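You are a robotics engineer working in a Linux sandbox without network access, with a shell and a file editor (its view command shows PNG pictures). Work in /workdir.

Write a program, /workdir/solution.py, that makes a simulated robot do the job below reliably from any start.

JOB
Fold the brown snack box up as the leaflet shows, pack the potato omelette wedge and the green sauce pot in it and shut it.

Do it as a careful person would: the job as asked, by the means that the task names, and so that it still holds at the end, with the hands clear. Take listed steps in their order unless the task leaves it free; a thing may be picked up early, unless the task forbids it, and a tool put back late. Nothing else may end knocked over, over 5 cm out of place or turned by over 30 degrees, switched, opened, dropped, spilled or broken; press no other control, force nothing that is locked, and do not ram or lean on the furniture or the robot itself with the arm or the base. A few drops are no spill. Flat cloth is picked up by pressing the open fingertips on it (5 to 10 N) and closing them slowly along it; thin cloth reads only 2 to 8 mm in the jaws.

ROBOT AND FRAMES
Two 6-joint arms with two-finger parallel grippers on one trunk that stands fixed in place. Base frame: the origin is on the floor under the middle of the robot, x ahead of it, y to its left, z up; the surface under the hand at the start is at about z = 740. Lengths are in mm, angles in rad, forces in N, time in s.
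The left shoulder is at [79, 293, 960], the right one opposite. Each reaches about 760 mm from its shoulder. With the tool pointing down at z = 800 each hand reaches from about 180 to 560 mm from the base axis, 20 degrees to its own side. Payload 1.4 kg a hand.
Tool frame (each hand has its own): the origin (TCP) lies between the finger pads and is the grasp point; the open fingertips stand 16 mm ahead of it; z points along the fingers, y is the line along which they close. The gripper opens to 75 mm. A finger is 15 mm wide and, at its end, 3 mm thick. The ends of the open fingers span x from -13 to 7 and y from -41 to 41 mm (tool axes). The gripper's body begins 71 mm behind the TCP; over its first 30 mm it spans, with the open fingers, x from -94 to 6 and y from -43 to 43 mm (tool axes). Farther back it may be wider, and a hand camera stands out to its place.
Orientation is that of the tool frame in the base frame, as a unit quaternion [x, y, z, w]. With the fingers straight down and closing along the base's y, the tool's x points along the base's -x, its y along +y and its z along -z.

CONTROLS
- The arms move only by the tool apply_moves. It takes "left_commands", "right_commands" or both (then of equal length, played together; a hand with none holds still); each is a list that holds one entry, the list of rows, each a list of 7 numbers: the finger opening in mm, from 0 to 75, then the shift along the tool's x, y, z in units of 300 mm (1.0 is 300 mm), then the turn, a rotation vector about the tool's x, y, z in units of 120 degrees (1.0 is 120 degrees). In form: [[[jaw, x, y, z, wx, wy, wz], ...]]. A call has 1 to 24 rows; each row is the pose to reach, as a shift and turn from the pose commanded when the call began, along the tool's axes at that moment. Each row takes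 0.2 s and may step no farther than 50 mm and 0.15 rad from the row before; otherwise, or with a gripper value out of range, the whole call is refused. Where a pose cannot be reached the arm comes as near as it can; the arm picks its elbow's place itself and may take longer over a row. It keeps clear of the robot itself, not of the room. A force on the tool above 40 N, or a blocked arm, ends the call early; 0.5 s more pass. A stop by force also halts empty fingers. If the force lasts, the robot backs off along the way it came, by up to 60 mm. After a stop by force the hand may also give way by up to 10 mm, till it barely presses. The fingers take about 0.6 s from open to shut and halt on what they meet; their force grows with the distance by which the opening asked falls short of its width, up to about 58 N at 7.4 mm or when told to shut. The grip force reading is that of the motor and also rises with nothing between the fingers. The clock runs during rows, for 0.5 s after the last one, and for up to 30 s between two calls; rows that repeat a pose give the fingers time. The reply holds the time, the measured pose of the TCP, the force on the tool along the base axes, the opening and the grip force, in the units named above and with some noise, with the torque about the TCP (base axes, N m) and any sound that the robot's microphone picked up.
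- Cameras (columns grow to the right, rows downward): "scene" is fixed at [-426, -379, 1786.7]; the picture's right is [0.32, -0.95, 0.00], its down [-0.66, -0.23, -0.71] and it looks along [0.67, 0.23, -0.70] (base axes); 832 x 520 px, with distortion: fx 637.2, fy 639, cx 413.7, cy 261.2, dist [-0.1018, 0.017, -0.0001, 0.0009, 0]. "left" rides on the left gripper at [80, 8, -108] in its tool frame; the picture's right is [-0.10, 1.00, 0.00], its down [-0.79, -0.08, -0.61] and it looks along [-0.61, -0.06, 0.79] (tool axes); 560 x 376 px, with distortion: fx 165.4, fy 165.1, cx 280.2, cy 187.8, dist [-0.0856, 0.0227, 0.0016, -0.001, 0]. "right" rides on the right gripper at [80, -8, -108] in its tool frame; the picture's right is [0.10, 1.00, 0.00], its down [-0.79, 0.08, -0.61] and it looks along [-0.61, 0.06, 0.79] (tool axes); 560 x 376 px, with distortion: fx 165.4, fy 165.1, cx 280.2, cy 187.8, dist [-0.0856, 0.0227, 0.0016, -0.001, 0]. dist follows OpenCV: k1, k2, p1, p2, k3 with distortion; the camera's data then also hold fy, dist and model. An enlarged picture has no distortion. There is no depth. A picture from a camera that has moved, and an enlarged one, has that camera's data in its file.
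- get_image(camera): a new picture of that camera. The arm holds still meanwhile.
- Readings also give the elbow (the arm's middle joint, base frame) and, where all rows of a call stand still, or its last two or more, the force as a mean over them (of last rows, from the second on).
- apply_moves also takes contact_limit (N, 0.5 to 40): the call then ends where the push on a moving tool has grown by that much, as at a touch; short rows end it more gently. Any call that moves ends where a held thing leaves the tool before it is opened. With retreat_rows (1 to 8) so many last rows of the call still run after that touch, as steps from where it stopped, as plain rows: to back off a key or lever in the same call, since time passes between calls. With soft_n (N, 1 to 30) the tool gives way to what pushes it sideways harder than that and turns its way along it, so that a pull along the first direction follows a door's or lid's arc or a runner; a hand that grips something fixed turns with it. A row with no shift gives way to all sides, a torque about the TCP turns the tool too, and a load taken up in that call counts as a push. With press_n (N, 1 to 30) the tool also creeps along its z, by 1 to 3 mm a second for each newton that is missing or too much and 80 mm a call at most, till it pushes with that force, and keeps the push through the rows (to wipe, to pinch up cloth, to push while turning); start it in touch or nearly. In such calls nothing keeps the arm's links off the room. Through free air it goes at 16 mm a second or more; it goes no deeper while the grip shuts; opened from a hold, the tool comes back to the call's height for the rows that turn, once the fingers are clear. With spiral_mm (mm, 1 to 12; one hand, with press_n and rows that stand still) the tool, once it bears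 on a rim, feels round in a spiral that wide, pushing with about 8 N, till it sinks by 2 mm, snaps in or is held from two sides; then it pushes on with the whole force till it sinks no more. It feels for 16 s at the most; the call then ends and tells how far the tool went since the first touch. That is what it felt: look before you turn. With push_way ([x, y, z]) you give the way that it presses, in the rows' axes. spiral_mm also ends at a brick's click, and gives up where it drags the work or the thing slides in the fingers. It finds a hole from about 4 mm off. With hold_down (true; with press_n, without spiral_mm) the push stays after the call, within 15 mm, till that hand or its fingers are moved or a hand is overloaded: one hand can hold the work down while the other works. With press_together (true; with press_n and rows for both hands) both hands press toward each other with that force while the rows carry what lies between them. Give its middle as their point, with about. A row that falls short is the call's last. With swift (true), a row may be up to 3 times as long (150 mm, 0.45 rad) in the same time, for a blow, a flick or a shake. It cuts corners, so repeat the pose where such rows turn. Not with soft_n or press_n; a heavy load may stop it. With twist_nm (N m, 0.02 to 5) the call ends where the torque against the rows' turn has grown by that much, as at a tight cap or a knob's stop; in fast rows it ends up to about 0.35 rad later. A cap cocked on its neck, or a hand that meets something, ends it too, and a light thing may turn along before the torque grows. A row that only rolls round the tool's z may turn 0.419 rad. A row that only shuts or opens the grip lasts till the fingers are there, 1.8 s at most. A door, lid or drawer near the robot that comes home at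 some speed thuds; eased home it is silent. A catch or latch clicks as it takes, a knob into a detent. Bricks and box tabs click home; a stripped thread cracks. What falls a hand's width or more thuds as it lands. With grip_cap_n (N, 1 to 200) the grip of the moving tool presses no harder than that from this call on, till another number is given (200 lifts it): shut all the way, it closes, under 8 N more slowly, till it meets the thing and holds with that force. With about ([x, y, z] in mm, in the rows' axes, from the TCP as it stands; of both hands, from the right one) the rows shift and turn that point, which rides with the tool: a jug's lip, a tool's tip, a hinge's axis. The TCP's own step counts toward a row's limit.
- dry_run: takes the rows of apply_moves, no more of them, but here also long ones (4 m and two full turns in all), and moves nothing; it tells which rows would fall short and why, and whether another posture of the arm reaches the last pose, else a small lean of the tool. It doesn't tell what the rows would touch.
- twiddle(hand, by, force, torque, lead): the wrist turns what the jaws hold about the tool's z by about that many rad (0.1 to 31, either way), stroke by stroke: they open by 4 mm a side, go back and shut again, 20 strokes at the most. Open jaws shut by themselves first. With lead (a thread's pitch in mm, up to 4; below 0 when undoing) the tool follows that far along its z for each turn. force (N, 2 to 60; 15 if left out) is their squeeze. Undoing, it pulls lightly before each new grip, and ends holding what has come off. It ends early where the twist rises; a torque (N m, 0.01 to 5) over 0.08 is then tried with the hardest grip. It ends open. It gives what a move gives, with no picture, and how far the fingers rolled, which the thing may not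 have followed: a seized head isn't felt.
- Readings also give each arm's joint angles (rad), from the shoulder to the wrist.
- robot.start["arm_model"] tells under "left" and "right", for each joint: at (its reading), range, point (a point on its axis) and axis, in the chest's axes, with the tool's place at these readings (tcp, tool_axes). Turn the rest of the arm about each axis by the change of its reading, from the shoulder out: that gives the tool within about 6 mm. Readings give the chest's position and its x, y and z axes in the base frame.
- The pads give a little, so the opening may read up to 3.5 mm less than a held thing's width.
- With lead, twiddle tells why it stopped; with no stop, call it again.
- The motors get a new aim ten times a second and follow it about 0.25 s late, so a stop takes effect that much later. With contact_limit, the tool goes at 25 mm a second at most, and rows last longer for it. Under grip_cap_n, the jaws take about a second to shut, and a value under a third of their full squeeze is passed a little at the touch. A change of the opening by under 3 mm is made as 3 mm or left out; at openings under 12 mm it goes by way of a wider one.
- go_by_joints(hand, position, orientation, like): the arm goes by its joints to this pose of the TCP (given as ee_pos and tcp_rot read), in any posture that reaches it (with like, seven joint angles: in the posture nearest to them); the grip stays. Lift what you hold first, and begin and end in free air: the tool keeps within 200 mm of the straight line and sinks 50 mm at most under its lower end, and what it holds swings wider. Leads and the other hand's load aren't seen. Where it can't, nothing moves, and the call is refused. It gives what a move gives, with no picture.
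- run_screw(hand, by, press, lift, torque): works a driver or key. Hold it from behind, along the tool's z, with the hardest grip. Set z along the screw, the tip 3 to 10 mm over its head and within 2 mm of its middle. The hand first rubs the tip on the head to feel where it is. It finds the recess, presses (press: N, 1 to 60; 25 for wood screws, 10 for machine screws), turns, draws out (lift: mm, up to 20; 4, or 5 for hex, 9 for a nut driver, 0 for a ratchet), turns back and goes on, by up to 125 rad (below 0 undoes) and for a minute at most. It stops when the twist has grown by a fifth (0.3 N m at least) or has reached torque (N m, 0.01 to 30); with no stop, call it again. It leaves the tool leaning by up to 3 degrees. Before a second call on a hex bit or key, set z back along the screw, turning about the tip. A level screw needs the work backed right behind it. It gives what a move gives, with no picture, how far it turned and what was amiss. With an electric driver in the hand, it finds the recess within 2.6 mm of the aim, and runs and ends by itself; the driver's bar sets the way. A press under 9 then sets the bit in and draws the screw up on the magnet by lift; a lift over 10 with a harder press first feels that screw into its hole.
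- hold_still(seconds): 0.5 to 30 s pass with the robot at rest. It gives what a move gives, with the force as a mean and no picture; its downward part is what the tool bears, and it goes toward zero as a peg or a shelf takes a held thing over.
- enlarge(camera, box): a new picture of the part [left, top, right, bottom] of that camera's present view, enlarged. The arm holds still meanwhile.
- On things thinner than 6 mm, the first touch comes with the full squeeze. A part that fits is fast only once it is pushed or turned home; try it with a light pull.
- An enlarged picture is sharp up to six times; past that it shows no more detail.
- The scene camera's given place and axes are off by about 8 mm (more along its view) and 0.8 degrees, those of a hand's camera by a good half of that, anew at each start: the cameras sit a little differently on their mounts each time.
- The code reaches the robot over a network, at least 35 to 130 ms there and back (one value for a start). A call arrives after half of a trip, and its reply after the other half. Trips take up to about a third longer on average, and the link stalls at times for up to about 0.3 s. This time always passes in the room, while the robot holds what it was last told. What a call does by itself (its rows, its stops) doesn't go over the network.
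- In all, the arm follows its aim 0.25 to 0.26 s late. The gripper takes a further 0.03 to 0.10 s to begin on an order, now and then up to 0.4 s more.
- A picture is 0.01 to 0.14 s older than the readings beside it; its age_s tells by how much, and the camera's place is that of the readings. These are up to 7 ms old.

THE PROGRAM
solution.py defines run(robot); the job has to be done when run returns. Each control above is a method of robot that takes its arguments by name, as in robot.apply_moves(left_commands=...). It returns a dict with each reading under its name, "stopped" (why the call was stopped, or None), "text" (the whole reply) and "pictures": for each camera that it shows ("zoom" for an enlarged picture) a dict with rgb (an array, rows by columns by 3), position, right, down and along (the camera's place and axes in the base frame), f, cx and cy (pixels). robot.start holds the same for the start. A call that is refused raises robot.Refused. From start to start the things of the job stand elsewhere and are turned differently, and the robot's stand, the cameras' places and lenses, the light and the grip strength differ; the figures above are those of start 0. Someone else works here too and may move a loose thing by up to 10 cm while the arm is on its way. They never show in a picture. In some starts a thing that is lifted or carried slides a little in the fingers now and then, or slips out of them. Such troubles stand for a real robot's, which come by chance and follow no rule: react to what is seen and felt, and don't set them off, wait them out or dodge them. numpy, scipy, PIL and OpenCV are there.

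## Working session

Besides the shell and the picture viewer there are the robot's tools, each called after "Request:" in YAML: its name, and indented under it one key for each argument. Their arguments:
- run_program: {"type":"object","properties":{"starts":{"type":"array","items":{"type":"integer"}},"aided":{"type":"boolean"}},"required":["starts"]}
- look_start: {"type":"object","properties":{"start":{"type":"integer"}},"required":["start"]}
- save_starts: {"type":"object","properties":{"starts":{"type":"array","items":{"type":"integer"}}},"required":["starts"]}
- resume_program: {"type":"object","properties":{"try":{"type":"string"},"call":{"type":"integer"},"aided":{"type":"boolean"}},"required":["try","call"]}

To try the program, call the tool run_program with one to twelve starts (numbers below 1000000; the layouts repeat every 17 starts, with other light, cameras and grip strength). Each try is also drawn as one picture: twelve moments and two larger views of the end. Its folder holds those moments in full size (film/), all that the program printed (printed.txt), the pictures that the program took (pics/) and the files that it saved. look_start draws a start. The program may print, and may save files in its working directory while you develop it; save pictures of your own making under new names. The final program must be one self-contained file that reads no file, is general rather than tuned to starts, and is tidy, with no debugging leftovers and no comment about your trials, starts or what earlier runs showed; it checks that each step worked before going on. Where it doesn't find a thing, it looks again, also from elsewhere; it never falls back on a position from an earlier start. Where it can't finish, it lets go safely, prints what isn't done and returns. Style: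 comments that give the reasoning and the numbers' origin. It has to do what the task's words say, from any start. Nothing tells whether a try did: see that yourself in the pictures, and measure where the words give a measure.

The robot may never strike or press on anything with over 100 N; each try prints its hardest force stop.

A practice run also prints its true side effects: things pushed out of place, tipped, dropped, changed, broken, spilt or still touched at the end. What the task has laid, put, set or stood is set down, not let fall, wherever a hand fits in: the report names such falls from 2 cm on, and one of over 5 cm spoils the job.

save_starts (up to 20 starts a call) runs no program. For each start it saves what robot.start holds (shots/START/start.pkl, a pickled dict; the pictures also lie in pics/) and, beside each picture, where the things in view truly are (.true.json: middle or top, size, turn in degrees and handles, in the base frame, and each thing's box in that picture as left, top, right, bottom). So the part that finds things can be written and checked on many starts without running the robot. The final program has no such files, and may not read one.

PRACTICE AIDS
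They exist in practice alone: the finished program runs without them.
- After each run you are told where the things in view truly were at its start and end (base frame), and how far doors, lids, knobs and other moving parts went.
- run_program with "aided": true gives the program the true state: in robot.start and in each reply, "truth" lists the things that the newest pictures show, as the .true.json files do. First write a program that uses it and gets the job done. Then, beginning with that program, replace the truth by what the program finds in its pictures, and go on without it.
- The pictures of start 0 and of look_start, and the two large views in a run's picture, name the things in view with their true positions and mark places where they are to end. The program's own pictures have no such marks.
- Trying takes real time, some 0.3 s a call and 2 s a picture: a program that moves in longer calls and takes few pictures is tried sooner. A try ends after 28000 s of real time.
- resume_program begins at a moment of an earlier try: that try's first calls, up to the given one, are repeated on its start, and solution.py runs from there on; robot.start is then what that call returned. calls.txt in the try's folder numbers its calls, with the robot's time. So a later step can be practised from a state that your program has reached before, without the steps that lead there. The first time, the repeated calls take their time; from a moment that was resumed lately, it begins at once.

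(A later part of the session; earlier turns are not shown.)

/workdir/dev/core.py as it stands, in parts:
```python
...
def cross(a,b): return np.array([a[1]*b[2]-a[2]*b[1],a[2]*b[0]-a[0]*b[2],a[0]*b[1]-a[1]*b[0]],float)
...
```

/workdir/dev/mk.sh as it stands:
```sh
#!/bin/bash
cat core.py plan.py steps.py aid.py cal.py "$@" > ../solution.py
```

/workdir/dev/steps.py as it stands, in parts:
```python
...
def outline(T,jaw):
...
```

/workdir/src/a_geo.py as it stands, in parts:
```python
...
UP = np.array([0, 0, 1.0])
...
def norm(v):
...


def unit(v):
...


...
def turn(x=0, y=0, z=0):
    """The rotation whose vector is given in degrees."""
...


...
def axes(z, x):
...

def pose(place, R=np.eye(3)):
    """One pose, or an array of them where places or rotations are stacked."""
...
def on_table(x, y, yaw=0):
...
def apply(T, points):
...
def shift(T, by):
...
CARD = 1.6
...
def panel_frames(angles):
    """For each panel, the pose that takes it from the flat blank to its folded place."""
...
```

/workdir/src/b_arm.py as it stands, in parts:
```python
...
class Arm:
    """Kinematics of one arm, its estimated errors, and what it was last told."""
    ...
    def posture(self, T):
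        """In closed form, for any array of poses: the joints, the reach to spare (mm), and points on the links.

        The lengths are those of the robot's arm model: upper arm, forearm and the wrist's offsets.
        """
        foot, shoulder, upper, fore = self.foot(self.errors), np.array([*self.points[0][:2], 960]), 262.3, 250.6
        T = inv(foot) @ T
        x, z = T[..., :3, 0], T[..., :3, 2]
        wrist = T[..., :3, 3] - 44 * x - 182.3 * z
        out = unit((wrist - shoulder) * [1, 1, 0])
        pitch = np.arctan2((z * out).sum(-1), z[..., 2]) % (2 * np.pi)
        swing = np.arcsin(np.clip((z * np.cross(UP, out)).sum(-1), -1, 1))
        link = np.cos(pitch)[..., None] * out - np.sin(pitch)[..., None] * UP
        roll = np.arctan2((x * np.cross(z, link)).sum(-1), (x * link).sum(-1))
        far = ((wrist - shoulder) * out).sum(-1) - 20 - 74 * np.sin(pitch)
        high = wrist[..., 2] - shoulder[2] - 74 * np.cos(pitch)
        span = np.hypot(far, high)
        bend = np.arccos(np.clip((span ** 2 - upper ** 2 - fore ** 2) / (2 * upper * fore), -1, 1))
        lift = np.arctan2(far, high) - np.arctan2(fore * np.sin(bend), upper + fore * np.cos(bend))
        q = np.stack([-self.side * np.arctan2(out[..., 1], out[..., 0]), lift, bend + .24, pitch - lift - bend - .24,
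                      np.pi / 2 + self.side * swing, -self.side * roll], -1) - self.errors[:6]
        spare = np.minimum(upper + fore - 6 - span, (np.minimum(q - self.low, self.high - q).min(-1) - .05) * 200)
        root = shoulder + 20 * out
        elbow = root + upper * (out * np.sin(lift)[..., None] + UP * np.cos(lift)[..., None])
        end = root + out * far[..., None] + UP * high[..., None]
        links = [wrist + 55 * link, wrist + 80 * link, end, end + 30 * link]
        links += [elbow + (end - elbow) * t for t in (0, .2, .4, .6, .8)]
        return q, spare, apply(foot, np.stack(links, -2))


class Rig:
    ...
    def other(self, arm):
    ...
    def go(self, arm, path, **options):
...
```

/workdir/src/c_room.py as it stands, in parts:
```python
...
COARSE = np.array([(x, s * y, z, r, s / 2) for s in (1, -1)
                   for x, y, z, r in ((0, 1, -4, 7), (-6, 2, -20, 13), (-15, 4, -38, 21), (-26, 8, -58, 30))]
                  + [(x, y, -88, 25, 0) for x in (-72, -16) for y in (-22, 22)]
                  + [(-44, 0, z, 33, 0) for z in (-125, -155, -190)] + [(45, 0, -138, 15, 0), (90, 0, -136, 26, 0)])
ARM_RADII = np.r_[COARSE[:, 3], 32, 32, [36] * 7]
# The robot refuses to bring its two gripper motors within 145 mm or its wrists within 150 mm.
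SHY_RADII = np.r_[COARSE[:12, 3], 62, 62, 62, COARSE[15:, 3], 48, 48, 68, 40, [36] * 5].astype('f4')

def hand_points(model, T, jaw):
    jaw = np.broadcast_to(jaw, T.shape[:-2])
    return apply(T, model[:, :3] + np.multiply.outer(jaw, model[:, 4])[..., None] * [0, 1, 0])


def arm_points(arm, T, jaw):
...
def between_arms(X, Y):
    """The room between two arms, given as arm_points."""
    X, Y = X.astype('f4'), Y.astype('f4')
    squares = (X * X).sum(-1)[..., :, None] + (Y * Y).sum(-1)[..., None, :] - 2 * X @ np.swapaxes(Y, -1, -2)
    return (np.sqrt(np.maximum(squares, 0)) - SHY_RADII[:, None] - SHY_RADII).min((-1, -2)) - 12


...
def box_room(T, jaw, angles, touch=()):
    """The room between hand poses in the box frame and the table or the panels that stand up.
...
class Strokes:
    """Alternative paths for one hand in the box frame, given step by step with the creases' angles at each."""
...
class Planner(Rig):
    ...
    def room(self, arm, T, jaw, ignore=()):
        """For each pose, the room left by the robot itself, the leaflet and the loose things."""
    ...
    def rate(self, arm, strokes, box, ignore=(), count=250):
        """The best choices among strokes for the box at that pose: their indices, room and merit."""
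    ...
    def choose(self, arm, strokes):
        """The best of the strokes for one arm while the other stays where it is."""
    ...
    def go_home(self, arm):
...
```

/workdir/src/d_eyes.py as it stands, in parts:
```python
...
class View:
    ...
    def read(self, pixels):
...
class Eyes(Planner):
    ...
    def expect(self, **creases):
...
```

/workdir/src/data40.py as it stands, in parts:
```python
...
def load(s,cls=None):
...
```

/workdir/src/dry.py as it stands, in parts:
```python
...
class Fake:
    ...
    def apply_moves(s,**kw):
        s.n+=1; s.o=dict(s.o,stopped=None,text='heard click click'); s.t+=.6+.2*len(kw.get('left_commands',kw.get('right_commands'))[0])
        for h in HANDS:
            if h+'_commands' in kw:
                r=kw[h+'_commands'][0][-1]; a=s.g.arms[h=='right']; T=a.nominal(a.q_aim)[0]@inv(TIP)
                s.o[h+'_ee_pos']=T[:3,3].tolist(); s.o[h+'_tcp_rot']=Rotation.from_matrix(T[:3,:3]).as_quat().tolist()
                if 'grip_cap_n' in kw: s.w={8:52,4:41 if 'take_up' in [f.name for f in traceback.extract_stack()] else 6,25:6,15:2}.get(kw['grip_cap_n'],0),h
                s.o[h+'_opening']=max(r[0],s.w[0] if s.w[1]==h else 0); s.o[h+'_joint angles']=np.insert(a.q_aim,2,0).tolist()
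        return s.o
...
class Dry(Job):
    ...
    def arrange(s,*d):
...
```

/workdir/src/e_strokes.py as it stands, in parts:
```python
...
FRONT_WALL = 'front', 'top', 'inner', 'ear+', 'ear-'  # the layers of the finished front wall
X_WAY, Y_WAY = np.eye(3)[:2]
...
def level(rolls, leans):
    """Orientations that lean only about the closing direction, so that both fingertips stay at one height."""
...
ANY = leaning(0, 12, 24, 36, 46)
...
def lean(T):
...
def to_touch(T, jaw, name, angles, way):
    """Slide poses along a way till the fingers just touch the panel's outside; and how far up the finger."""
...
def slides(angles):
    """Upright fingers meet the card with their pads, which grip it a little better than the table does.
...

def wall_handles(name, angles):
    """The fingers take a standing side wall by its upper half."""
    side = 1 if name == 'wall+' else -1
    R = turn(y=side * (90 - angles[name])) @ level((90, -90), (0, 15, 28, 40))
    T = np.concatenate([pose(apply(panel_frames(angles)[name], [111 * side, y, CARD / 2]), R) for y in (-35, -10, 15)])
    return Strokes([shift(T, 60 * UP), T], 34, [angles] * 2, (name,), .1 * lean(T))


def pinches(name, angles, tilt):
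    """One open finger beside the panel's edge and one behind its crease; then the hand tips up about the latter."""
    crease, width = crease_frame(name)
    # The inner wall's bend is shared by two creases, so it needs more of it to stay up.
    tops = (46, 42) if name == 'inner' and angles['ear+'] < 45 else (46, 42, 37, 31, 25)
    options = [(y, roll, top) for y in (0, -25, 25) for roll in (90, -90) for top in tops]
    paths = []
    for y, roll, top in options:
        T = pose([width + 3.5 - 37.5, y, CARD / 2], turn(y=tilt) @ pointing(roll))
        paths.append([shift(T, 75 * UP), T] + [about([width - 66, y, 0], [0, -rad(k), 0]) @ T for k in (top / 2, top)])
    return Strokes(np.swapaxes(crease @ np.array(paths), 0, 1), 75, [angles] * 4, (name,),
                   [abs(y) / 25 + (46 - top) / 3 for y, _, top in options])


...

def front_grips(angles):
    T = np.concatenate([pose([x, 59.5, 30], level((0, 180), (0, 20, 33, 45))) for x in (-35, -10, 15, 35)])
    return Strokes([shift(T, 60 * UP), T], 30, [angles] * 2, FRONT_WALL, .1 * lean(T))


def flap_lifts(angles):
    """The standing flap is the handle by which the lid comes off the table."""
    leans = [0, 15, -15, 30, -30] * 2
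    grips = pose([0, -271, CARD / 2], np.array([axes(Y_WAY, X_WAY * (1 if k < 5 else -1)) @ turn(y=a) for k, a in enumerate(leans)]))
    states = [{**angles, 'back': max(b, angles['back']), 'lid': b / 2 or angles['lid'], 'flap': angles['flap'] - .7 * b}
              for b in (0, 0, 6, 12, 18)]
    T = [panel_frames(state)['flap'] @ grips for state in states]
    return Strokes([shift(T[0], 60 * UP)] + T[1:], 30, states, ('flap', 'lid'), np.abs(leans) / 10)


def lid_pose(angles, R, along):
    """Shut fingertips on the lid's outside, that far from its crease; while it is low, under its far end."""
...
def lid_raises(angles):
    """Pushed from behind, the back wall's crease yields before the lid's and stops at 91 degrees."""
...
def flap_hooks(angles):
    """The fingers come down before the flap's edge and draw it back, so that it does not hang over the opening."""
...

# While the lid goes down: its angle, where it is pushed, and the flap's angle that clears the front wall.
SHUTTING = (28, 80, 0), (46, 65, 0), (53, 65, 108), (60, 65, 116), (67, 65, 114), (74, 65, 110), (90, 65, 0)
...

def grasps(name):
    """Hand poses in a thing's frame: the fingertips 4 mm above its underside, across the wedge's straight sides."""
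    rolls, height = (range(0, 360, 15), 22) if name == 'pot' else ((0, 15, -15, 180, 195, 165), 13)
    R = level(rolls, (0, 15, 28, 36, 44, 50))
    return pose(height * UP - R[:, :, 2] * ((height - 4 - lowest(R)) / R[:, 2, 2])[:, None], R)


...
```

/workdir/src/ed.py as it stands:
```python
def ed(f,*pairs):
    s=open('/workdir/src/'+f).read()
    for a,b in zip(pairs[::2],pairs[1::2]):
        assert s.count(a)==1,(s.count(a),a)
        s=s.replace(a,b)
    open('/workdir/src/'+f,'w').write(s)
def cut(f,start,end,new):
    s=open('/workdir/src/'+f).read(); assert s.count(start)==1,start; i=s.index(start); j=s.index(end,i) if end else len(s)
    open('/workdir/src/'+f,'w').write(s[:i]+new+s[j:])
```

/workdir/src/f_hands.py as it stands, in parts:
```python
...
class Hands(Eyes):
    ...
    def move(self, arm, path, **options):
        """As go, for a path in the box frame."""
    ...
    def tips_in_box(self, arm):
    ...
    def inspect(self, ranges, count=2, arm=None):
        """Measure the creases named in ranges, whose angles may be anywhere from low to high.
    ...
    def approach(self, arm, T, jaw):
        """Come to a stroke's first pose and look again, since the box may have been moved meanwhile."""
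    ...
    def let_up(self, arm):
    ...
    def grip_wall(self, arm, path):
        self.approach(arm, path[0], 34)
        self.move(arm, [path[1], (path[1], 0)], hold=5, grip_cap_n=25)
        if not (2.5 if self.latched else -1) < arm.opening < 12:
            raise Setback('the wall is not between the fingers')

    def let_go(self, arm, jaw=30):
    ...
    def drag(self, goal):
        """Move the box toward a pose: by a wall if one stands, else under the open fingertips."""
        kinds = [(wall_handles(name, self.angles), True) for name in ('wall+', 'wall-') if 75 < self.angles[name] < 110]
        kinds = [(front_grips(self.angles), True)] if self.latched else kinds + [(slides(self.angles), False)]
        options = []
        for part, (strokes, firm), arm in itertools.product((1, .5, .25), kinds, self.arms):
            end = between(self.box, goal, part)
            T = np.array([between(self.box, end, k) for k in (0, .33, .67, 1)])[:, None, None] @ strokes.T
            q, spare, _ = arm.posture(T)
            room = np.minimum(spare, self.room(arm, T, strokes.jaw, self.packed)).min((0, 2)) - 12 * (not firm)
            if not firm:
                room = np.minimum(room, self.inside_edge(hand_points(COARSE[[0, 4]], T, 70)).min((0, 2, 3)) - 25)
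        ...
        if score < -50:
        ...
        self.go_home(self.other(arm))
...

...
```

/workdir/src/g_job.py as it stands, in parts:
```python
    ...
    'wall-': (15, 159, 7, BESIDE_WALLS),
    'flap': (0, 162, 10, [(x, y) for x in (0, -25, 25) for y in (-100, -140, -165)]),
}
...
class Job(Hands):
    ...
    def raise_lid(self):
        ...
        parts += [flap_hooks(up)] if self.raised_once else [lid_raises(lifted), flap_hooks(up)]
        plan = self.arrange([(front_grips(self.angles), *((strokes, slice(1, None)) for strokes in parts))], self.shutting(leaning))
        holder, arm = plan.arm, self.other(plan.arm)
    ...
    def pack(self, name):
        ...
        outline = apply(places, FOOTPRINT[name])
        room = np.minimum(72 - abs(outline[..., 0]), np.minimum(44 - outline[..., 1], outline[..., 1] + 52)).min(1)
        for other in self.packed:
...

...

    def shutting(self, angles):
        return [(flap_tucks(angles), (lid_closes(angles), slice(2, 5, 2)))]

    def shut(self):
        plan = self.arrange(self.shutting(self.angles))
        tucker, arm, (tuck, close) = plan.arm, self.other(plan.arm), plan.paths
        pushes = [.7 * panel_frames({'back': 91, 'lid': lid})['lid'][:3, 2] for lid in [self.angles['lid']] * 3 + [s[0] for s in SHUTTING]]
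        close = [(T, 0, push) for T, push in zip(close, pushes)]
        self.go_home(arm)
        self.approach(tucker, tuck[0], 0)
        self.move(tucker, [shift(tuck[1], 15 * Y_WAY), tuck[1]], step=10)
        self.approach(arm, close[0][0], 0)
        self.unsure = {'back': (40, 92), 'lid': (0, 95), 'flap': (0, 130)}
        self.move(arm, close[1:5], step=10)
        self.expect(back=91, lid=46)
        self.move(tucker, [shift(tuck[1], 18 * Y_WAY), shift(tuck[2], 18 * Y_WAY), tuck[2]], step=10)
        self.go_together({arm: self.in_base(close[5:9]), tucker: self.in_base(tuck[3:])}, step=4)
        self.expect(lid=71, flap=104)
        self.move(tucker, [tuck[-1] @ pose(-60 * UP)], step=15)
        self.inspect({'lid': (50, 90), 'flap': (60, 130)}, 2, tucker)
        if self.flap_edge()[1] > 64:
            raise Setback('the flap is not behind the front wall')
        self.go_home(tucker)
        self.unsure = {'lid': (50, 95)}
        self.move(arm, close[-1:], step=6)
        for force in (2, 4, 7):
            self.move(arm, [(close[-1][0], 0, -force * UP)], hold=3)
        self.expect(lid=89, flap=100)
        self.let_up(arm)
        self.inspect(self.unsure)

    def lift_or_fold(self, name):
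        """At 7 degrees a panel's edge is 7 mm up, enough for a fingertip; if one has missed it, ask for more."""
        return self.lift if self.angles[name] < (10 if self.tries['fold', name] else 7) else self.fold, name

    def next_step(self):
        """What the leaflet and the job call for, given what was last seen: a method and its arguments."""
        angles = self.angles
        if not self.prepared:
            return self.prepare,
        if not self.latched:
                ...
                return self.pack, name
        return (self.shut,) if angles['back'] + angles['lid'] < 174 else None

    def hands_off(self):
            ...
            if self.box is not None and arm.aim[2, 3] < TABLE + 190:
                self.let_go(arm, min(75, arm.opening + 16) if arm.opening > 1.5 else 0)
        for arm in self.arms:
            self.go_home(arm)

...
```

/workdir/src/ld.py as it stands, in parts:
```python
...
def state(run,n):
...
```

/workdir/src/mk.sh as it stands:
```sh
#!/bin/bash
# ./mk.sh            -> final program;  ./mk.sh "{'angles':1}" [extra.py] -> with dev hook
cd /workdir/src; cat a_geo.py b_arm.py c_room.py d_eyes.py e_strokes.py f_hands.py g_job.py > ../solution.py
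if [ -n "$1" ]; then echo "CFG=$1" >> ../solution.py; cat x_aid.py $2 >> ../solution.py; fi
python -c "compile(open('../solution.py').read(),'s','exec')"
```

```bash
cd /workdir/src; export OMP_NUM_THREADS=2; cat > t3.py <<'E'
exec(open('/workdir/src/ld.py').read())
FL,FR,jaw,y=pickle.load(open('/tmp/shy2.pkl','rb')); FR[:,1]=FR[:,1]@pose([0,0,0],turn(z=180))
def ev(extra,hand=COARSE):
    R=np.r_[hand[:,3],[e[4] for e in extra]]; P=[np.concatenate([hand_points(hand,F[:,0],jaw)]+[apply(F[:,e[0]],[e[1:4]]) for e in extra],1) for F in (FL,FR)]
    G=norm(P[0][:,:,None]-P[1][:,None])-R[:,None]-R; g=G.min((1,2)); print(np.percentile(g[y==1],[0,1,5,25,50,75,95,99,100]),'blocked',np.percentile(g[y==2],[95,99,100]))
    k=np.flatnonzero(y==1); ij=np.array(np.unravel_index(G.reshape(len(g),-1).argmin(1),G.shape[1:]))
    print(' ',{i:(int(m.sum()),*np.percentile(g[k][m],[20,90]).round().astype(int).tolist()) for i in range(len(R)) for m in [(ij[:,k]==i).any(0)] if m.sum()>8})
    print('  worst',[(int(g[n]),*ij[:,n].tolist()) for n in k[np.argsort(-g[k])[:10]]])
fore=[(2,x,0,0,r) for x,r in ((0,45),(50,40),(100,36),(150,36),(200,40))]
ev([(1,40,74,0,36),(1,70,74,0,36),(1,0,0,0,48),(1,30,25,0,40)]+fore)
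ev([(1,40,74,0,38),(1,68,74,0,38),(1,0,0,0,50),(1,25,25,0,42)]+fore)
E
python t3.py
```

```text
[-50.  -39.2 -33.5 -18.   -7.6  -0.7   6.9  18.6  47.4] blocked [-10.2   0.4  24.5]
  {3: (37, -35, 2), 6: (11, -34, 1), 7: (65, -34, -1), 8: (87, -22, 7), 9: (98, -22, 5), 10: (33, -33, -4), 11: (37, -25, 0), 12: (23, -35, -5), 13: (21, -22, 0), 14: (25, -8, 4), 15: (17, -26, -10), 16: (184, -26, -8), 17: (35, -18, 1), 18: (382, -11, 5), 19: (69, -5, 5), 20: (58, -14, 3), 24: (17, -14, -1), 25: (26, -7, 6)}
  worst [(47, 22, 18), (47, 16, 4), (33, 23, 9), (27, 21, 18), (25, 21, 18), (23, 23, 18), (19, 23, 18), (18, 18, 9), (17, 22, 18), (17, 8, 18)]
[-50.  -39.2 -33.5 -18.3  -8.4  -2.    5.8  18.   47. ] blocked [-11.3  -0.6  23.6]
  {3: (37, -35, 1), 6: (11, -34, 0), 7: (64, -34, -2), 8: (84, -22, 6), 9: (96, -23, 3), 10: (34, -32, -4), 11: (35, -26, 0), 12: (23, -35, -5), 13: (19, -22, -1), 14: (19, -13, 3), 15: (17, -26, -10), 16: (181, -27, -10), 17: (39, -19, 0), 18: (386, -12, 4), 19: (79, -9, 3), 20: (59, -13, 4), 24: (16, -14, -4), 25: (23, -9, 2)}
  worst [(47, 16, 4), (46, 22, 18), (33, 23, 18), (27, 21, 18), (25, 21, 18), (22, 23, 18), (18, 23, 18), (17, 22, 18), (17, 18, 9), (16, 8, 18)]
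```

```bash
cd /workdir/src
python - <<'E'
from ed import *
ed('b_arm.py',"""        links = [wrist + 55 * link, wrist + 80 * link, end, end + 30 * link]
""","""        links = [wrist - 40 * link, wrist - 70 * link, end, (end + wrist) / 2 - 25 * link]
""")
cut('c_room.py',"ARM_RADII =","\n\ndef hand_points","ARM_RADII = np.r_[COARSE[:, 3], 36, 36, 48, 38, 55, 52, 44, 38, 40]  # the hand, then the points of Arm.posture\n")
ed('c_room.py','''    """The room between two arms, given as arm_points."""
    X, Y = X.astype('f4'), Y.astype('f4')
''','''    """The room between two arms, given as arm_points; the robot's own check needs 18 mm, as it misreads their places."""
    X, Y, radii = X.astype('f4'), Y.astype('f4'), ARM_RADII.astype('f4')
''',"- SHY_RADII[:, None] - SHY_RADII).min((-1, -2)) - 12","- radii[:, None] - radii).min((-1, -2)) - 18")
cut('e_strokes.py',"def wall_handles","def pinches",'''def wall_handles(name, *states):
    """The fingers take a standing wall by its upper half, and leave along themselves when the creases are as last given."""
    if name == 'front':
        R, spots = level((0, 180), (0, 20, 33, 45)), [(x, 59.5, 37) for x in (-50, -30, -10, 10, 30, 50)]
    else:
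        side = 1 if name == 'wall+' else -1
        R = turn(y=side * (90 - states[0][name])) @ level((90, -90), (0, 15, 28, 40))
        spots = apply(panel_frames(states[0])[name], [(117 * side, y, CARD / 2) for y in (-35, -10, 15, 30)])
    T = np.concatenate([pose(spot, R) for spot in spots])
    steps = [shift(T, 55 * UP), shift(T, 28 * UP)] + [T] * len(states) + [T @ pose(-k * UP) for k in (25, 50)]
    return Strokes(steps, 32, [states[0]] * 2 + [*states] + [states[-1]] * 2, FRONT_WALL if name == 'front' else (name,), .1 * lean(T))


''')
cut('e_strokes.py',"def front_grips","def flap_lifts","")
cut('e_strokes.py',"# While the lid goes down","def grasps",'''def lid_pushes(angles, end):
    """Shut fingertips push the lid from behind until its crease is at that angle; the back wall rises first."""
    states = [angles] * 2 + [{**angles, 'back': back} for back in np.linspace(min(angles['back'], 91), 91, 3)[1:]]
    states += [{**angles, 'back': 91, 'lid': lid} for lid in np.linspace(angles['lid'], end, 4)[1:]]
    T, up_finger, out = zip(*(lid_pose(state, ANY, 95) for state in states))
    return Strokes([shift(T[0], 20 * out[0] + 15 * UP), *T[1:]], 0, states, ('lid', 'flap', 'back', 'wall+', 'wall-'),
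                   .4 * np.mean(up_finger, 0) + .03 * lean(ANY))


def corner_pose(angles, x, on_lid, on_flap, side, sideways):
    """One fingertip on the lid and one on the flap, that far from their crease, which they squeeze to 130 degrees.

    Gives the pose, the opening, and the direction from the rear fingertip to the front one.
    """
    frames = panel_frames({**angles, 'flap': 130})
    rear, front = apply(frames['lid'], [x, on_lid - 241, 0]), apply(frames['flap'], [x, -on_flap - 241, 0])
    across = unit(front - rear)
    return pose((rear + front) / 2, axes(np.cross(across, X_WAY), side * X_WAY) @ turn(y=sideways)), norm(front - rear), across


def corner_path(angles, *option):
    """Come astride the crease, squeeze it, and lead it down until the flap's edge is 20 mm below the front wall's top."""
    states = [{**angles, 'lid': lid, 'flap': 130} for lid in np.linspace(angles['lid'], 166 - angles['back'], 7)]
    T, jaws, across = zip(*(corner_pose(state, *option) for state in states))
    astride = shift(T[0], (25 - jaws[0] / 2) * across[0])
    # The front fingertip lets the flap swing forward and does not sink meanwhile, since the wall is just below it.
    free = shift(T[-1], (jaws[0] - 50) / 2 * across[-1] + [0, 16, 4])
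    tucked = {**states[-1], 'flap': angles['flap']}
    return ([astride @ pose(-50 * UP), astride, *T, free, free @ pose(-45 * UP)], [62, 62, *jaws, 50, 50],
            [angles, angles, *states, tucked, tucked])


def corner_pinches(angles):
    """With the rear fingertip farther from the crease the hand leans less at the end, but its grip is less even."""
    options = [(x, *spots, side, sideways) for x in (0, -25, 25) for spots in ((26, 26), (29, 25), (32, 24))
               for side in (1, -1) for sideways in (0, 15, -15, 30, -30)]
    paths = [corner_path(angles, *option) for option in options]
    return Strokes(np.swapaxes([path[0] for path in paths], 0, 1), paths[0][1], paths[0][2], ('lid', 'flap') + FRONT_WALL,
                   [abs(x) / 12 + abs(on_lid - 29) / 2 + abs(sideways) / 10 for x, on_lid, _, _, sideways in options], options)


''')
ed('f_hands.py',"""        self.approach(arm, path[0], 34)
        self.move(arm, [path[1], (path[1], 0)], hold=5, grip_cap_n=25)
        if not (2.5 if self.latched else -1) < arm.opening < 12:
""","""        self.approach(arm, path[0], 32)
        self.move(arm, [path[2], (path[2], 0)], hold=5, grip_cap_n=25)
        if arm.opening > 12 or self.tips_in_box(arm)[2] > 52:
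""","""        kinds = [(wall_handles(name, self.angles), True) for name in ('wall+', 'wall-') if 75 < self.angles[name] < 110]
        kinds = [(front_grips(self.angles), True)] if self.latched else kinds + [(slides(self.angles), False)]
""","""        walls = [name for name in ('wall+', 'wall-') if 75 < self.angles[name] < 110] + ['front'] * self.latched
        kinds = [(wall_handles(name, self.angles), True) for name in walls] + [(slides(self.angles), False)] * (not self.latched)
""")
ed('g_job.py',"'flap': (0, 162, 10,","'flap': (0, 171, 10,",
"""plan = self.arrange([(front_grips(self.angles), *((strokes, slice(1, None)) for strokes in parts))], self.shutting(leaning))""",
"""plan = self.arrange([(wall_handles('front', self.angles, up, leaning), *((strokes, slice(2, 3)) for strokes in parts))],
                            *self.shutting(leaning))""",
"np.minimum(44 - outline[..., 1]","np.minimum(38 - outline[..., 1]")
cut('g_job.py',"    def shutting","    def lift_or_fold",'''    def shutting(self, angles):
        """The demands of lower_lid and tuck_flap."""
        states, pushes = [{**angles, 'back': 91, 'lid': lid} for lid in (angles['lid'], 34)], lid_pushes(angles, 34)
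        return ([(wall_handles(name, angles, *states), (pushes, slice(2, 3))) for name in ('front', 'wall+', 'wall-')],
                [(corner_pinches({**states[-1], 'lid': 28}),)])

    def lower_lid(self):
        """The creases take 0.1 N m, more than the box's weight gives: until the lid can be pushed downward, it is held."""
        plan = self.arrange(*self.shutting(self.angles))
        holder, arm = plan.arm, self.other(plan.arm)
        self.go_home(arm)
        self.grip_wall(holder, plan.paths[0])
        self.go(holder, [(holder.aim, 0, -4 * UP)])
        path = self.choose(arm, lid_pushes(self.angles, 34))
        self.approach(arm, path[0], 0)
        self.unsure = {'back': (40, 92), 'lid': (0, 60), 'flap': (85, 115)}
        self.move(arm, [(T, 0, Y_WAY) for T in path[1:]], step=8, hold=3)
        self.expect(back=91, lid=28)
        self.move(arm, [shift(path[-1], [0, -30, 25])], step=15)
        self.let_go(holder)
        self.inspect(self.unsure)

    def tuck_flap(self):
        """Left to itself the flap would land on the front wall, so one hand keeps it bent in on the way down."""
        plan = self.arrange([(corner_pinches(self.angles),)])
        arm, (T, jaws, states) = plan.arm, corner_path(self.angles, *plan.tag)
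        self.approach(arm, T[0], jaws[0])
        self.unsure = {'back': (70, 92), 'lid': (10, 95)}
        self.move(arm, [T[1], (T[2], jaws[2])], step=8, hold=5, grip_cap_n=200)
        # A push straight down turns the lid without sliding the box.
        self.move(arm, [(step, jaws[2], -1.5 * UP) for step in T[2:-2]], step=5, twist=.05, hold=4)
        self.move(arm, [(T[-2], jaws[-2])], step=5, hold=3)
        self.expect(lid=states[-1]['lid'] - 4)
        self.move(arm, T[-1:])
        self.inspect(self.unsure)

    def press_lid(self):
        """The lid sinks between the side walls. With the flap outside it would stay 10 degrees or more short of level."""
        plan = self.arrange([(lid_pushes(self.angles, 92),)])
        arm, (path,) = plan.arm, plan.paths
        self.approach(arm, shift(path[0], 30 * UP), 0)
        self.unsure = {'back': (70, 92), 'lid': (50, 96)}
        self.move(arm, [path[0], path[1], *((T, 0, -1.5 * UP) for T in path[2:])], step=5)
        for force in (2, 3, 5):
            self.move(arm, [(path[-1], 0, -force * UP)], hold=3)
        self.expect(back=91, lid=89)
        self.let_up(arm)
        self.inspect(self.unsure)

''')
ed('g_job.py',"""        return (self.shut,) if angles['back'] + angles['lid'] < 174 else None
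""","""        for step, reached in ((self.lower_lid, 112), (self.tuck_flap, 157), (self.press_lid, 176)):
            if angles['back'] + angles['lid'] < reached:
                return step,
""","""                self.let_go(arm, min(75, arm.opening + 16) if arm.opening > 1.5 else 0)
""","""                # A front wall that has not latched spreads, and would wedge itself between half-open fingers.
                self.let_go(arm, min(75, arm.opening + (75 if 'front' in self.unsure else 16)) if arm.opening > 1.5 else 0)
""")
ed('dry.py',"25:6,15:2}.get(kw['grip_cap_n'],0)","25:6,15:2}.get(kw['grip_cap_n'],0)")
E
export OMP_NUM_THREADS=1; (python dry.py 0 1 2 3 5 7 > /tmp/d1 2>&1 &); python dry.py 9 11 12 13 14 15 > /tmp/d2 2>&1; sleep 20; cat /tmp/d1 /tmp/d2 | grep -v "view \['\(wall\|ear\|inner\|flap\)" | cut -c1-420
```

```text
pack wedge: the wedge had to be drawn nearer first
0 OK [400. -16. -41.] calls 264 pics 77 sim 757 cpu 42 
    pot:L15 Pp[580,232] lifter:L8 liftl+:R15 foldl+:R18 t D[394,-63,-20] liftl-:R15 t D[394,-63,-32] foldl-:L16 earr+:L17 earr-:L17 t D[319,-63,-32] front:L8 t D[394,-63,-20] liftap:R15 foldap:R20 t D[469,-33,-44] raise_lid:L-4(9s) pot:L28 rakew wedge:L36 t D[419,-63,16] lower_lid:L-3(7s) tuck_flap:R47 press_lid:R18
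1 OK [ 303. -105.  -69.] calls 281 pics 78 sim 817 cpu 41 
    pot:L0 Pp[544,208] lifter:R13 liftl+:R15 wedge:L36 Pw[652,136] D[394,-33,-20] foldl+:R15 liftl-:R13 t D[394,-63,-32] foldl-:L16 earr+:L17 earr-:L17 t D[319,-63,-32] front:L8 t D[394,-63,-20] liftap:R15 foldap:R19 t D[469,-33,-44] raise_lid:L-4(9s) pot:L15 wedge:L44 t D[419,-63,16] lower_lid:L-3(9s) tuck_flap:R47 press_lid:R18
2 OK [ 467. -155.    8.] calls 313 pics 86 sim 921 cpu 52 
    pot:L0 Pp[448,244] D[444,-153,4] lifter:R12 D[444,-123,-8] liftl+:R12 wedge:L28 Pw[580,232] D[469,-63,-32] foldl+:R21 t D[469,-122,-44] liftl-:R8 t D[494,-93,-44] foldl-:L14 t D[443,-63,-8] earr+:L17 t D[494,-63,-8] earr-:L17 t D[444,-212,-8] front:L13(7s) liftap:R15 t D[444,-93,-8] foldap:R20 t D[444,-213,4] raise_lid:L-4(10s) pot:R50 wedge:L44 lower_lid:L-3(7s) tuck_flap:R31 press_lid:R18
3 OK [342. -60. -61.] calls 281 pics 78 sim 824 cpu 41 
    pot:L0 Pp[532,232] wedge:L44 Pw[628,148] D[369,-33,-20] lifter:L13 liftl+:R15 foldl+:R15 liftl-:R15 t D[394,-63,-32] foldl-:L16 earr+:L17 earr-:L17 t D[319,-63,-32] front:L8 t D[394,-63,-20] liftap:R15 foldap:R20 t D[469,-33,-44] raise_lid:L-4(9s) pot:L15 wedge:L44 t D[419,-63,16] lower_lid:L-3(8s) tuck_flap:R47 press_lid:R18
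5 OK [ 437. -143.  -75.] calls 258 pics 72 sim 755 cpu 38 
    D[394,-33,-32] lifter:L13 liftl+:R15 foldl+:R15 t D[419,-93,-20] liftl-:R15 foldl-:L19 earr+:L17 earr-:L17 t D[319,-122,-32] front:L7 t D[394,-63,-20] liftap:R15 foldap:R19 t D[469,-33,-44] raise_lid:L-4(9s) pot:L36 wedge:R50 t D[419,-123,4] lower_lid:L-3(8s) tuck_flap:R48 press_lid:R18
7 OK [ 391. -200.  -18.] calls 255 pics 71 sim 746 cpu 44 
    lifter:R13 liftl+:R15 foldl+:R17 pot:L0 Pp[364,256] t D[419,-63,-20] liftl-:R15 foldl-:L17 earr+:L17 earr-:L17 t D[419,-123,4] front:L5(8s) liftap:R15 foldap:R10 t D[469,-33,-44] raise_lid:L-4(9s) pot:L15 wedge:L28 t D[419,-123,4] lower_lid:L-3(8s) tuck_flap:R48 press_lid:R18
9 OK [ 355. -132.  -10.] calls 271 pics 76 sim 787 cpu 40 
    lifter:R13 liftl+:R15 foldl+:R14 liftl-:R8 t D[394,-63,-32] foldl-:L16 earr+:L17 earr-:L17 pot:L0 Pp[508,220] t D[319,-63,-32] front:L8 t D[394,-63,-20] liftap:R15 foldap:R19 t D[469,-33,-44] raise_lid:L-4(8s) pot:L15 wedge:R36 Pw[424,160] wedge:L28 t D[419,-63,16] lower_lid:L-3(7s) tuck_flap:R47 press_lid:R18
11 OK [ 346. -170.  -29.] calls 275 pics 76 sim 798 cpu 40 
    pot:L0 Pp[532,208] lifter:R13 liftl+:R15 foldl+:R17 liftl-:R15 t D[394,-63,-32] foldl-:L16 earr+:L10 earr-:L17 t D[319,-63,-32] front:L8 t D[394,-63,-20] liftap:R15 foldap:R13 wedge:R36 Pw[448,148] t D[469,-33,-44] raise_lid:L-4(9s) pot:L15 wedge:L28 t D[419,-63,16] lower_lid:L-3(8s) tuck_flap:R47 press_lid:R18
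pack wedge: the wedge had to be drawn nearer first
12 OK [ 258. -148.  -79.] calls 270 pics 77 sim 789 cpu 41 
    pot:L0 Pp[532,232] D[369,-33,-20] lifter:L13 liftl+:R15 foldl+:R20 liftl-:R15 t D[394,-63,-32] foldl-:L16 earr+:L17 earr-:L17 t D[319,-63,-32] front:L8 t D[394,-63,-20] liftap:R15 foldap:R20 t D[469,-33,-44] raise_lid:L-4(8s) pot:L15 rakew wedge:L44 t D[419,-63,16] lower_lid:L-3(8s) tuck_flap:R47 press_lid:R18
13 OK [331. -86. -44.] calls 260 pics 75 sim 752 cpu 39 
    lifter:R5 liftl+:R15 foldl+:R15 wedge:L28 Pw[544,208] t D[394,-63,-20] liftl-:R15 t D[394,-63,-32] foldl-:L16 earr+:L17 earr-:L17 t D[319,-63,-32] front:L8 t D[394,-63,-20] liftap:R15 foldap:R13 t D[469,-33,-44] raise_lid:L-4(9s) pot:L50 wedge:L15 t D[419,-63,16] lower_lid:L-3(8s) tuck_flap:R47 press_lid:R18
14 OK [ 398. -208.  -35.] calls 278 pics 76 sim 804 cpu 47 
    lifter:R13 liftl+:R15 pot:L0 Pp[436,244] wedge:L15 Pw[304,232] D[394,-63,-20] foldl+:R16 liftl-:R15 t D[394,-63,-32] foldl-:L16 earr+:L6 earr-:L17 t D[419,-123,4] front:L13(9s) liftap:R15 foldap:R10 t D[444,-33,-32] raise_lid:L-4(8s) pot:L15 wedge:L36 t D[419,-123,4] lower_lid:L-3(8s) tuck_flap:R48 press_lid:R18
15 OK [386. -56. -26.] calls 244 pics 70 sim 717 cpu 40 
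    lifter:L13 liftl+:R15 foldl+:R16 liftl-:R15 t D[394,-63,-32] foldl-:L16 earr+:L17 earr-:L17 t D[319,-63,-32] front:L4 t D[394,-63,-20] liftap:R15 foldap:R19 t D[469,-33,-44] raise_lid:L-4(9s) pot:R36 wedge:L44 t D[419,-63,16] lower_lid:L-3(8s) tuck_flap:R47 press_lid:R18
```

```bash
cd /workdir/src; export OMP_NUM_THREADS=1; cat > t.py <<'E'
exec(open('/workdir/src/ld.py').read())
j=state('049_start32',266); A={**j.angles,'flap':104}; up,leaning={**A,'back':91,'lid':11},{**A,'back':62,'lid':8}; lifted={**A,'back':14,'lid':6}
def sh(n,S): print(n,len(S.room),S.room.max().round(1),(S.room>5).sum())
sh('front',wall_handles('front',A,up,leaning)); sh('lifts',flap_lifts(A)); sh('raises',lid_raises(lifted)); sh('hooks',flap_hooks(up))
for n in 'front','wall+','wall-': sh(n,wall_handles(n,leaning,{**leaning,'back':91},{**leaning,'back':91,'lid':34}))
sh('push',lid_pushes(leaning,34)); sh('corner',corner_pinches({**up,'lid':28}))
S=wall_handles('front',A,up,leaning); k=S.room.argmax(); print(S.T[k,2],[box_room(S.T[k,i],32,st,FRONT_WALL).round(1) for i,st in enumerate([A,A,A,up,leaning,leaning,leaning])])
for x,y,yaw in [(469,-33,-44),(419,-63,16),(394,-63,-20),(439,-96,-43)]:
    box=on_table(x,y,yaw)
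    for arm in j.arms: print((x,y,yaw),arm.name,[j.rate(arm,S,box,j.things)[1].max().round() for S in (wall_handles('front',A,up,leaning),flap_lifts(A),lid_raises(lifted),flap_hooks(up),lid_pushes(leaning,34))])
E
python t.py
```

```text
front 69 16.1 16
lifts 10 47.2 10
raises 397 37.4 290
hooks 288 44.9 254
front 9 -3.0 0
wall+ 3 -3.7 0
wall- 2 -3.7 0
push 511 67.4 467
corner 90 56.2 84
[[ -0.9   0.   -0.3 -50. ]
 [  0.    1.    0.   59.5]
 [  0.3   0.   -0.9  37. ]
 [  0.    0.    0.    1. ]] [np.float64(39.5), np.float64(24.4), np.float64(20.1), np.float64(16.1), np.float64(20.1), np.float64(31.7), np.float64(47.5)]
(469, -33, -44) left [np.float64(3.0), np.float64(16.0), np.float64(4.0), np.float64(35.0), np.float64(44.0)]
(469, -33, -44) right [np.float64(-14.0), np.float64(26.0), np.float64(27.0), np.float64(20.0), np.float64(67.0)]
(419, -63, 16) left [np.float64(10.0), np.float64(-113.0), np.float64(-99.0), np.float64(25.0), np.float64(-21.0)]
(419, -63, 16) right [np.float64(10.0), np.float64(-8.0), np.float64(-23.0), np.float64(45.0), np.float64(59.0)]
(394, -63, -20) left [np.float64(10.0), np.float64(-16.0), np.float64(-16.0), np.float64(42.0), np.float64(23.0)]
(394, -63, -20) right [np.float64(10.0), np.float64(47.0), np.float64(35.0), np.float64(44.0), np.float64(67.0)]
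(439, -96, -43) left [np.float64(3.0), np.float64(-13.0), np.float64(-11.0), np.float64(35.0), np.float64(30.0)]
(439, -96, -43) right [np.float64(16.0), np.float64(39.0), np.float64(20.0), np.float64(34.0), np.float64(66.0)]
```

```bash
cd /workdir/src; export OMP_NUM_THREADS=1; python - <<'E'
from ed import *
ed('e_strokes.py',"level((90, -90), (0, 15, 28, 40))\n        spots","level((90, -90), (0, 15, 28, 40, 48))\n        spots")
E
cat > t.py <<'E'
exec(open('/workdir/src/ld.py').read())
j=state('049_start32',266); A={**j.angles,'flap':104}; up,leaning={**A,'back':91,'lid':11},{**A,'back':62,'lid':8}; lifted={**A,'back':14,'lid':6}
for end in 12,16,20,24,28:
  for n in 'front','wall+':
    S=wall_handles(n,leaning,{**leaning,'back':91},{**leaning,'back':91,'lid':end}); r=np.min([box_room(S.T[:,i],32,{**leaning,'back':91,'lid':end},FRONT_WALL if n=='front' else(n,)) for i in(4,5,6)],0); k=r.argmax()
    print(end,n,r.max().round(),(r>5).sum(),S.T[k,2,:3,3],S.T[k,2,:3,2],S.T[k,2,:3,0])
E
python t.py
```

```text
12 front 2.0 0 [-30.   59.5  37. ] [ 0.7 -0.  -0.7] [-0.7  0.  -0.7]
12 wall+ -2.0 0 [ 80.4 -10.   36.8] [ 0.  -0.3 -1. ] [-0.  -1.   0.3]
16 front -1.0 0 [-50.   59.5  37. ] [ 0.  0. -1.] [1. 0. 0.]
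16 wall+ -4.0 0 [80.4 30.  36.8] [ 0.  -0.6 -0.8] [-0.  -0.8  0.6]
20 front -3.0 0 [30.  59.5 37. ] [-0.5  0.  -0.8] [-0.8  0.   0.5]
20 wall+ -4.0 0 [80.4 30.  36.8] [ 0.  -0.6 -0.8] [-0.  -0.8  0.6]
24 front -3.0 0 [30.  59.5 37. ] [-0.5  0.  -0.8] [-0.8  0.   0.5]
24 wall+ -4.0 0 [80.4 30.  36.8] [ 0.  -0.6 -0.8] [-0.  -0.8  0.6]
28 front -3.0 0 [30.  59.5 37. ] [-0.5  0.  -0.8] [-0.8  0.   0.5]
28 wall+ -4.0 0 [80.4 30.  36.8] [ 0.  -0.6 -0.8] [-0.  -0.8  0.6]
```

```bash
cd /workdir/src; export OMP_NUM_THREADS=1; python - <<'E'
from ed import *
ed('e_strokes.py',"level((90, -90), (0, 15, 28, 40, 48))\n        spots","level((90, -90), (0, 15, 28, 40))\n        spots",
'''the back wall rises first."""
    states = [angles] * 2''','''the back wall rises first.

    They slide down the lid as they go, so that their friction keeps the box from tipping.
    """
    states = [angles] * 2''',
"(lid_pose(state, ANY, 95) for state in states))","(lid_pose(state, ANY, along) for state, along in zip(states, np.linspace(108, 88, 7))))",
"def corner_pose(",'''def front_stops(*states):
    """Shut fingertips stand before the front wall, so that the box cannot slide away from a push on its lid."""
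    R = ANY[ANY[:, 1, 2] < 0]
    T = np.concatenate([to_touch(pose([x, 66, 50], R), 0, 'front', states[0], Y_WAY)[0] for x in (0, -20, 20)])
    return Strokes([shift(T, [0, 25, 25])] + [T] * len(states), 0, [states[0], *states], FRONT_WALL,
                   abs(T[:, 0, 3]) / 8 + 8 * (T[:, 1, 2] + 1))


def corner_pose(''')
cut('g_job.py',"    def shutting","    def tuck_flap",'''    def shutting(self, angles):
        """The demands of lower_lid and tuck_flap."""
        lowered = {**angles, 'back': 91, 'lid': 36}
        return ([(front_stops(angles, lowered), (lid_pushes(angles, 36), slice(1, 2)))],
                [(corner_pinches({**lowered, 'lid': 24}),)])

    def lower_lid(self):
        """The creases take 0.1 N m. Until the lid slopes enough to be pushed downward, that would slide the box."""
        plan = self.arrange(*self.shutting(self.angles))
        stopper, arm, (stop, path) = plan.arm, self.other(plan.arm), plan.paths
        self.go_home(arm)
        self.approach(stopper, stop[0], 0)
        self.move(stopper, [shift(stop[1], 15 * Y_WAY), stop[1]], step=10)
        self.approach(arm, path[0], 0)
        self.unsure = {'back': (40, 92), 'lid': (0, 60), 'flap': (85, 115)}
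        self.move(arm, [path[1], *((T, 0, Y_WAY - UP / 2) for T in path[2:])], step=8, hold=3)
        self.expect(back=91, lid=28)
        self.move(arm, [shift(path[-1], [0, -30, 25])], step=15)
        self.move(stopper, [shift(stop[1], [0, 40, 20])], step=15)
        self.inspect(self.unsure)

''')
ed('g_job.py',"(self.lower_lid, 112)","(self.lower_lid, 108)")
E
(python dry.py 0 2 7 > /tmp/d1 2>&1 &); python dry.py 9 14 15 > /tmp/d2 2>&1; sleep 12; cat /tmp/d1 /tmp/d2 | grep -v "view \['\(wall\|ear\|inner\|flap\)" | sed 's/.*earr-/earr-/' | cut -c1-420;  ./mk.sh "{'state':[('049_start32',348),('049_start2',469)]}"
```

```text
pack wedge: the wedge had to be drawn nearer first
0 OK [400. -16. -41.] calls 258 pics 75 sim 747 cpu 36 
earr-:L17 t D[319,-63,-32] front:L8 t D[394,-63,-20] liftap:R15 foldap:R20 t D[494,-63,-44] raise_lid:L-4(9s) pot:L28 rakew wedge:L44 lower_lid:L30 tuck_flap:L20 press_lid:R25
2 OK [ 467. -155.    8.] calls 310 pics 86 sim 910 cpu 46 
earr-:L17 t D[444,-212,-8] front:L13(7s) liftap:R15 t D[444,-93,-8] foldap:R20 t D[444,-213,4] raise_lid:L-4(12s) pot:R50 wedge:L44 lower_lid:L49 tuck_flap:R31 press_lid:R24
9 OK [ 355. -132.  -10.] calls 262 pics 74 sim 769 cpu 33 
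earr-:L17 pot:L0 Pp[508,220] t D[319,-63,-32] front:L8 t D[394,-63,-20] liftap:R15 foldap:R19 t D[444,-33,-32] raise_lid:L-4(9s) pot:L15 wedge:R44 Pw[460,172] wedge:L28 lower_lid:L45 tuck_flap:L48 press_lid:R25
14 OK [ 398. -208.  -35.] calls 269 pics 74 sim 786 cpu 38 
earr-:L17 t D[419,-123,4] front:L13(9s) liftap:R15 foldap:R10 t D[444,-33,-32] raise_lid:L-4(9s) pot:L15 wedge:L36 lower_lid:L45 tuck_flap:L48 press_lid:R25
15 OK [386. -56. -26.] calls 251 pics 71 sim 738 cpu 33 
earr-:L17 t D[319,-63,-32] front:L4 t D[394,-63,-20] liftap:R15 foldap:R19 pot:R44 Pp[400,136] t D[494,-63,-44] raise_lid:L-4(10s) pot:R28 wedge:L44 lower_lid:L30 tuck_flap:L20 press_lid:R25
```

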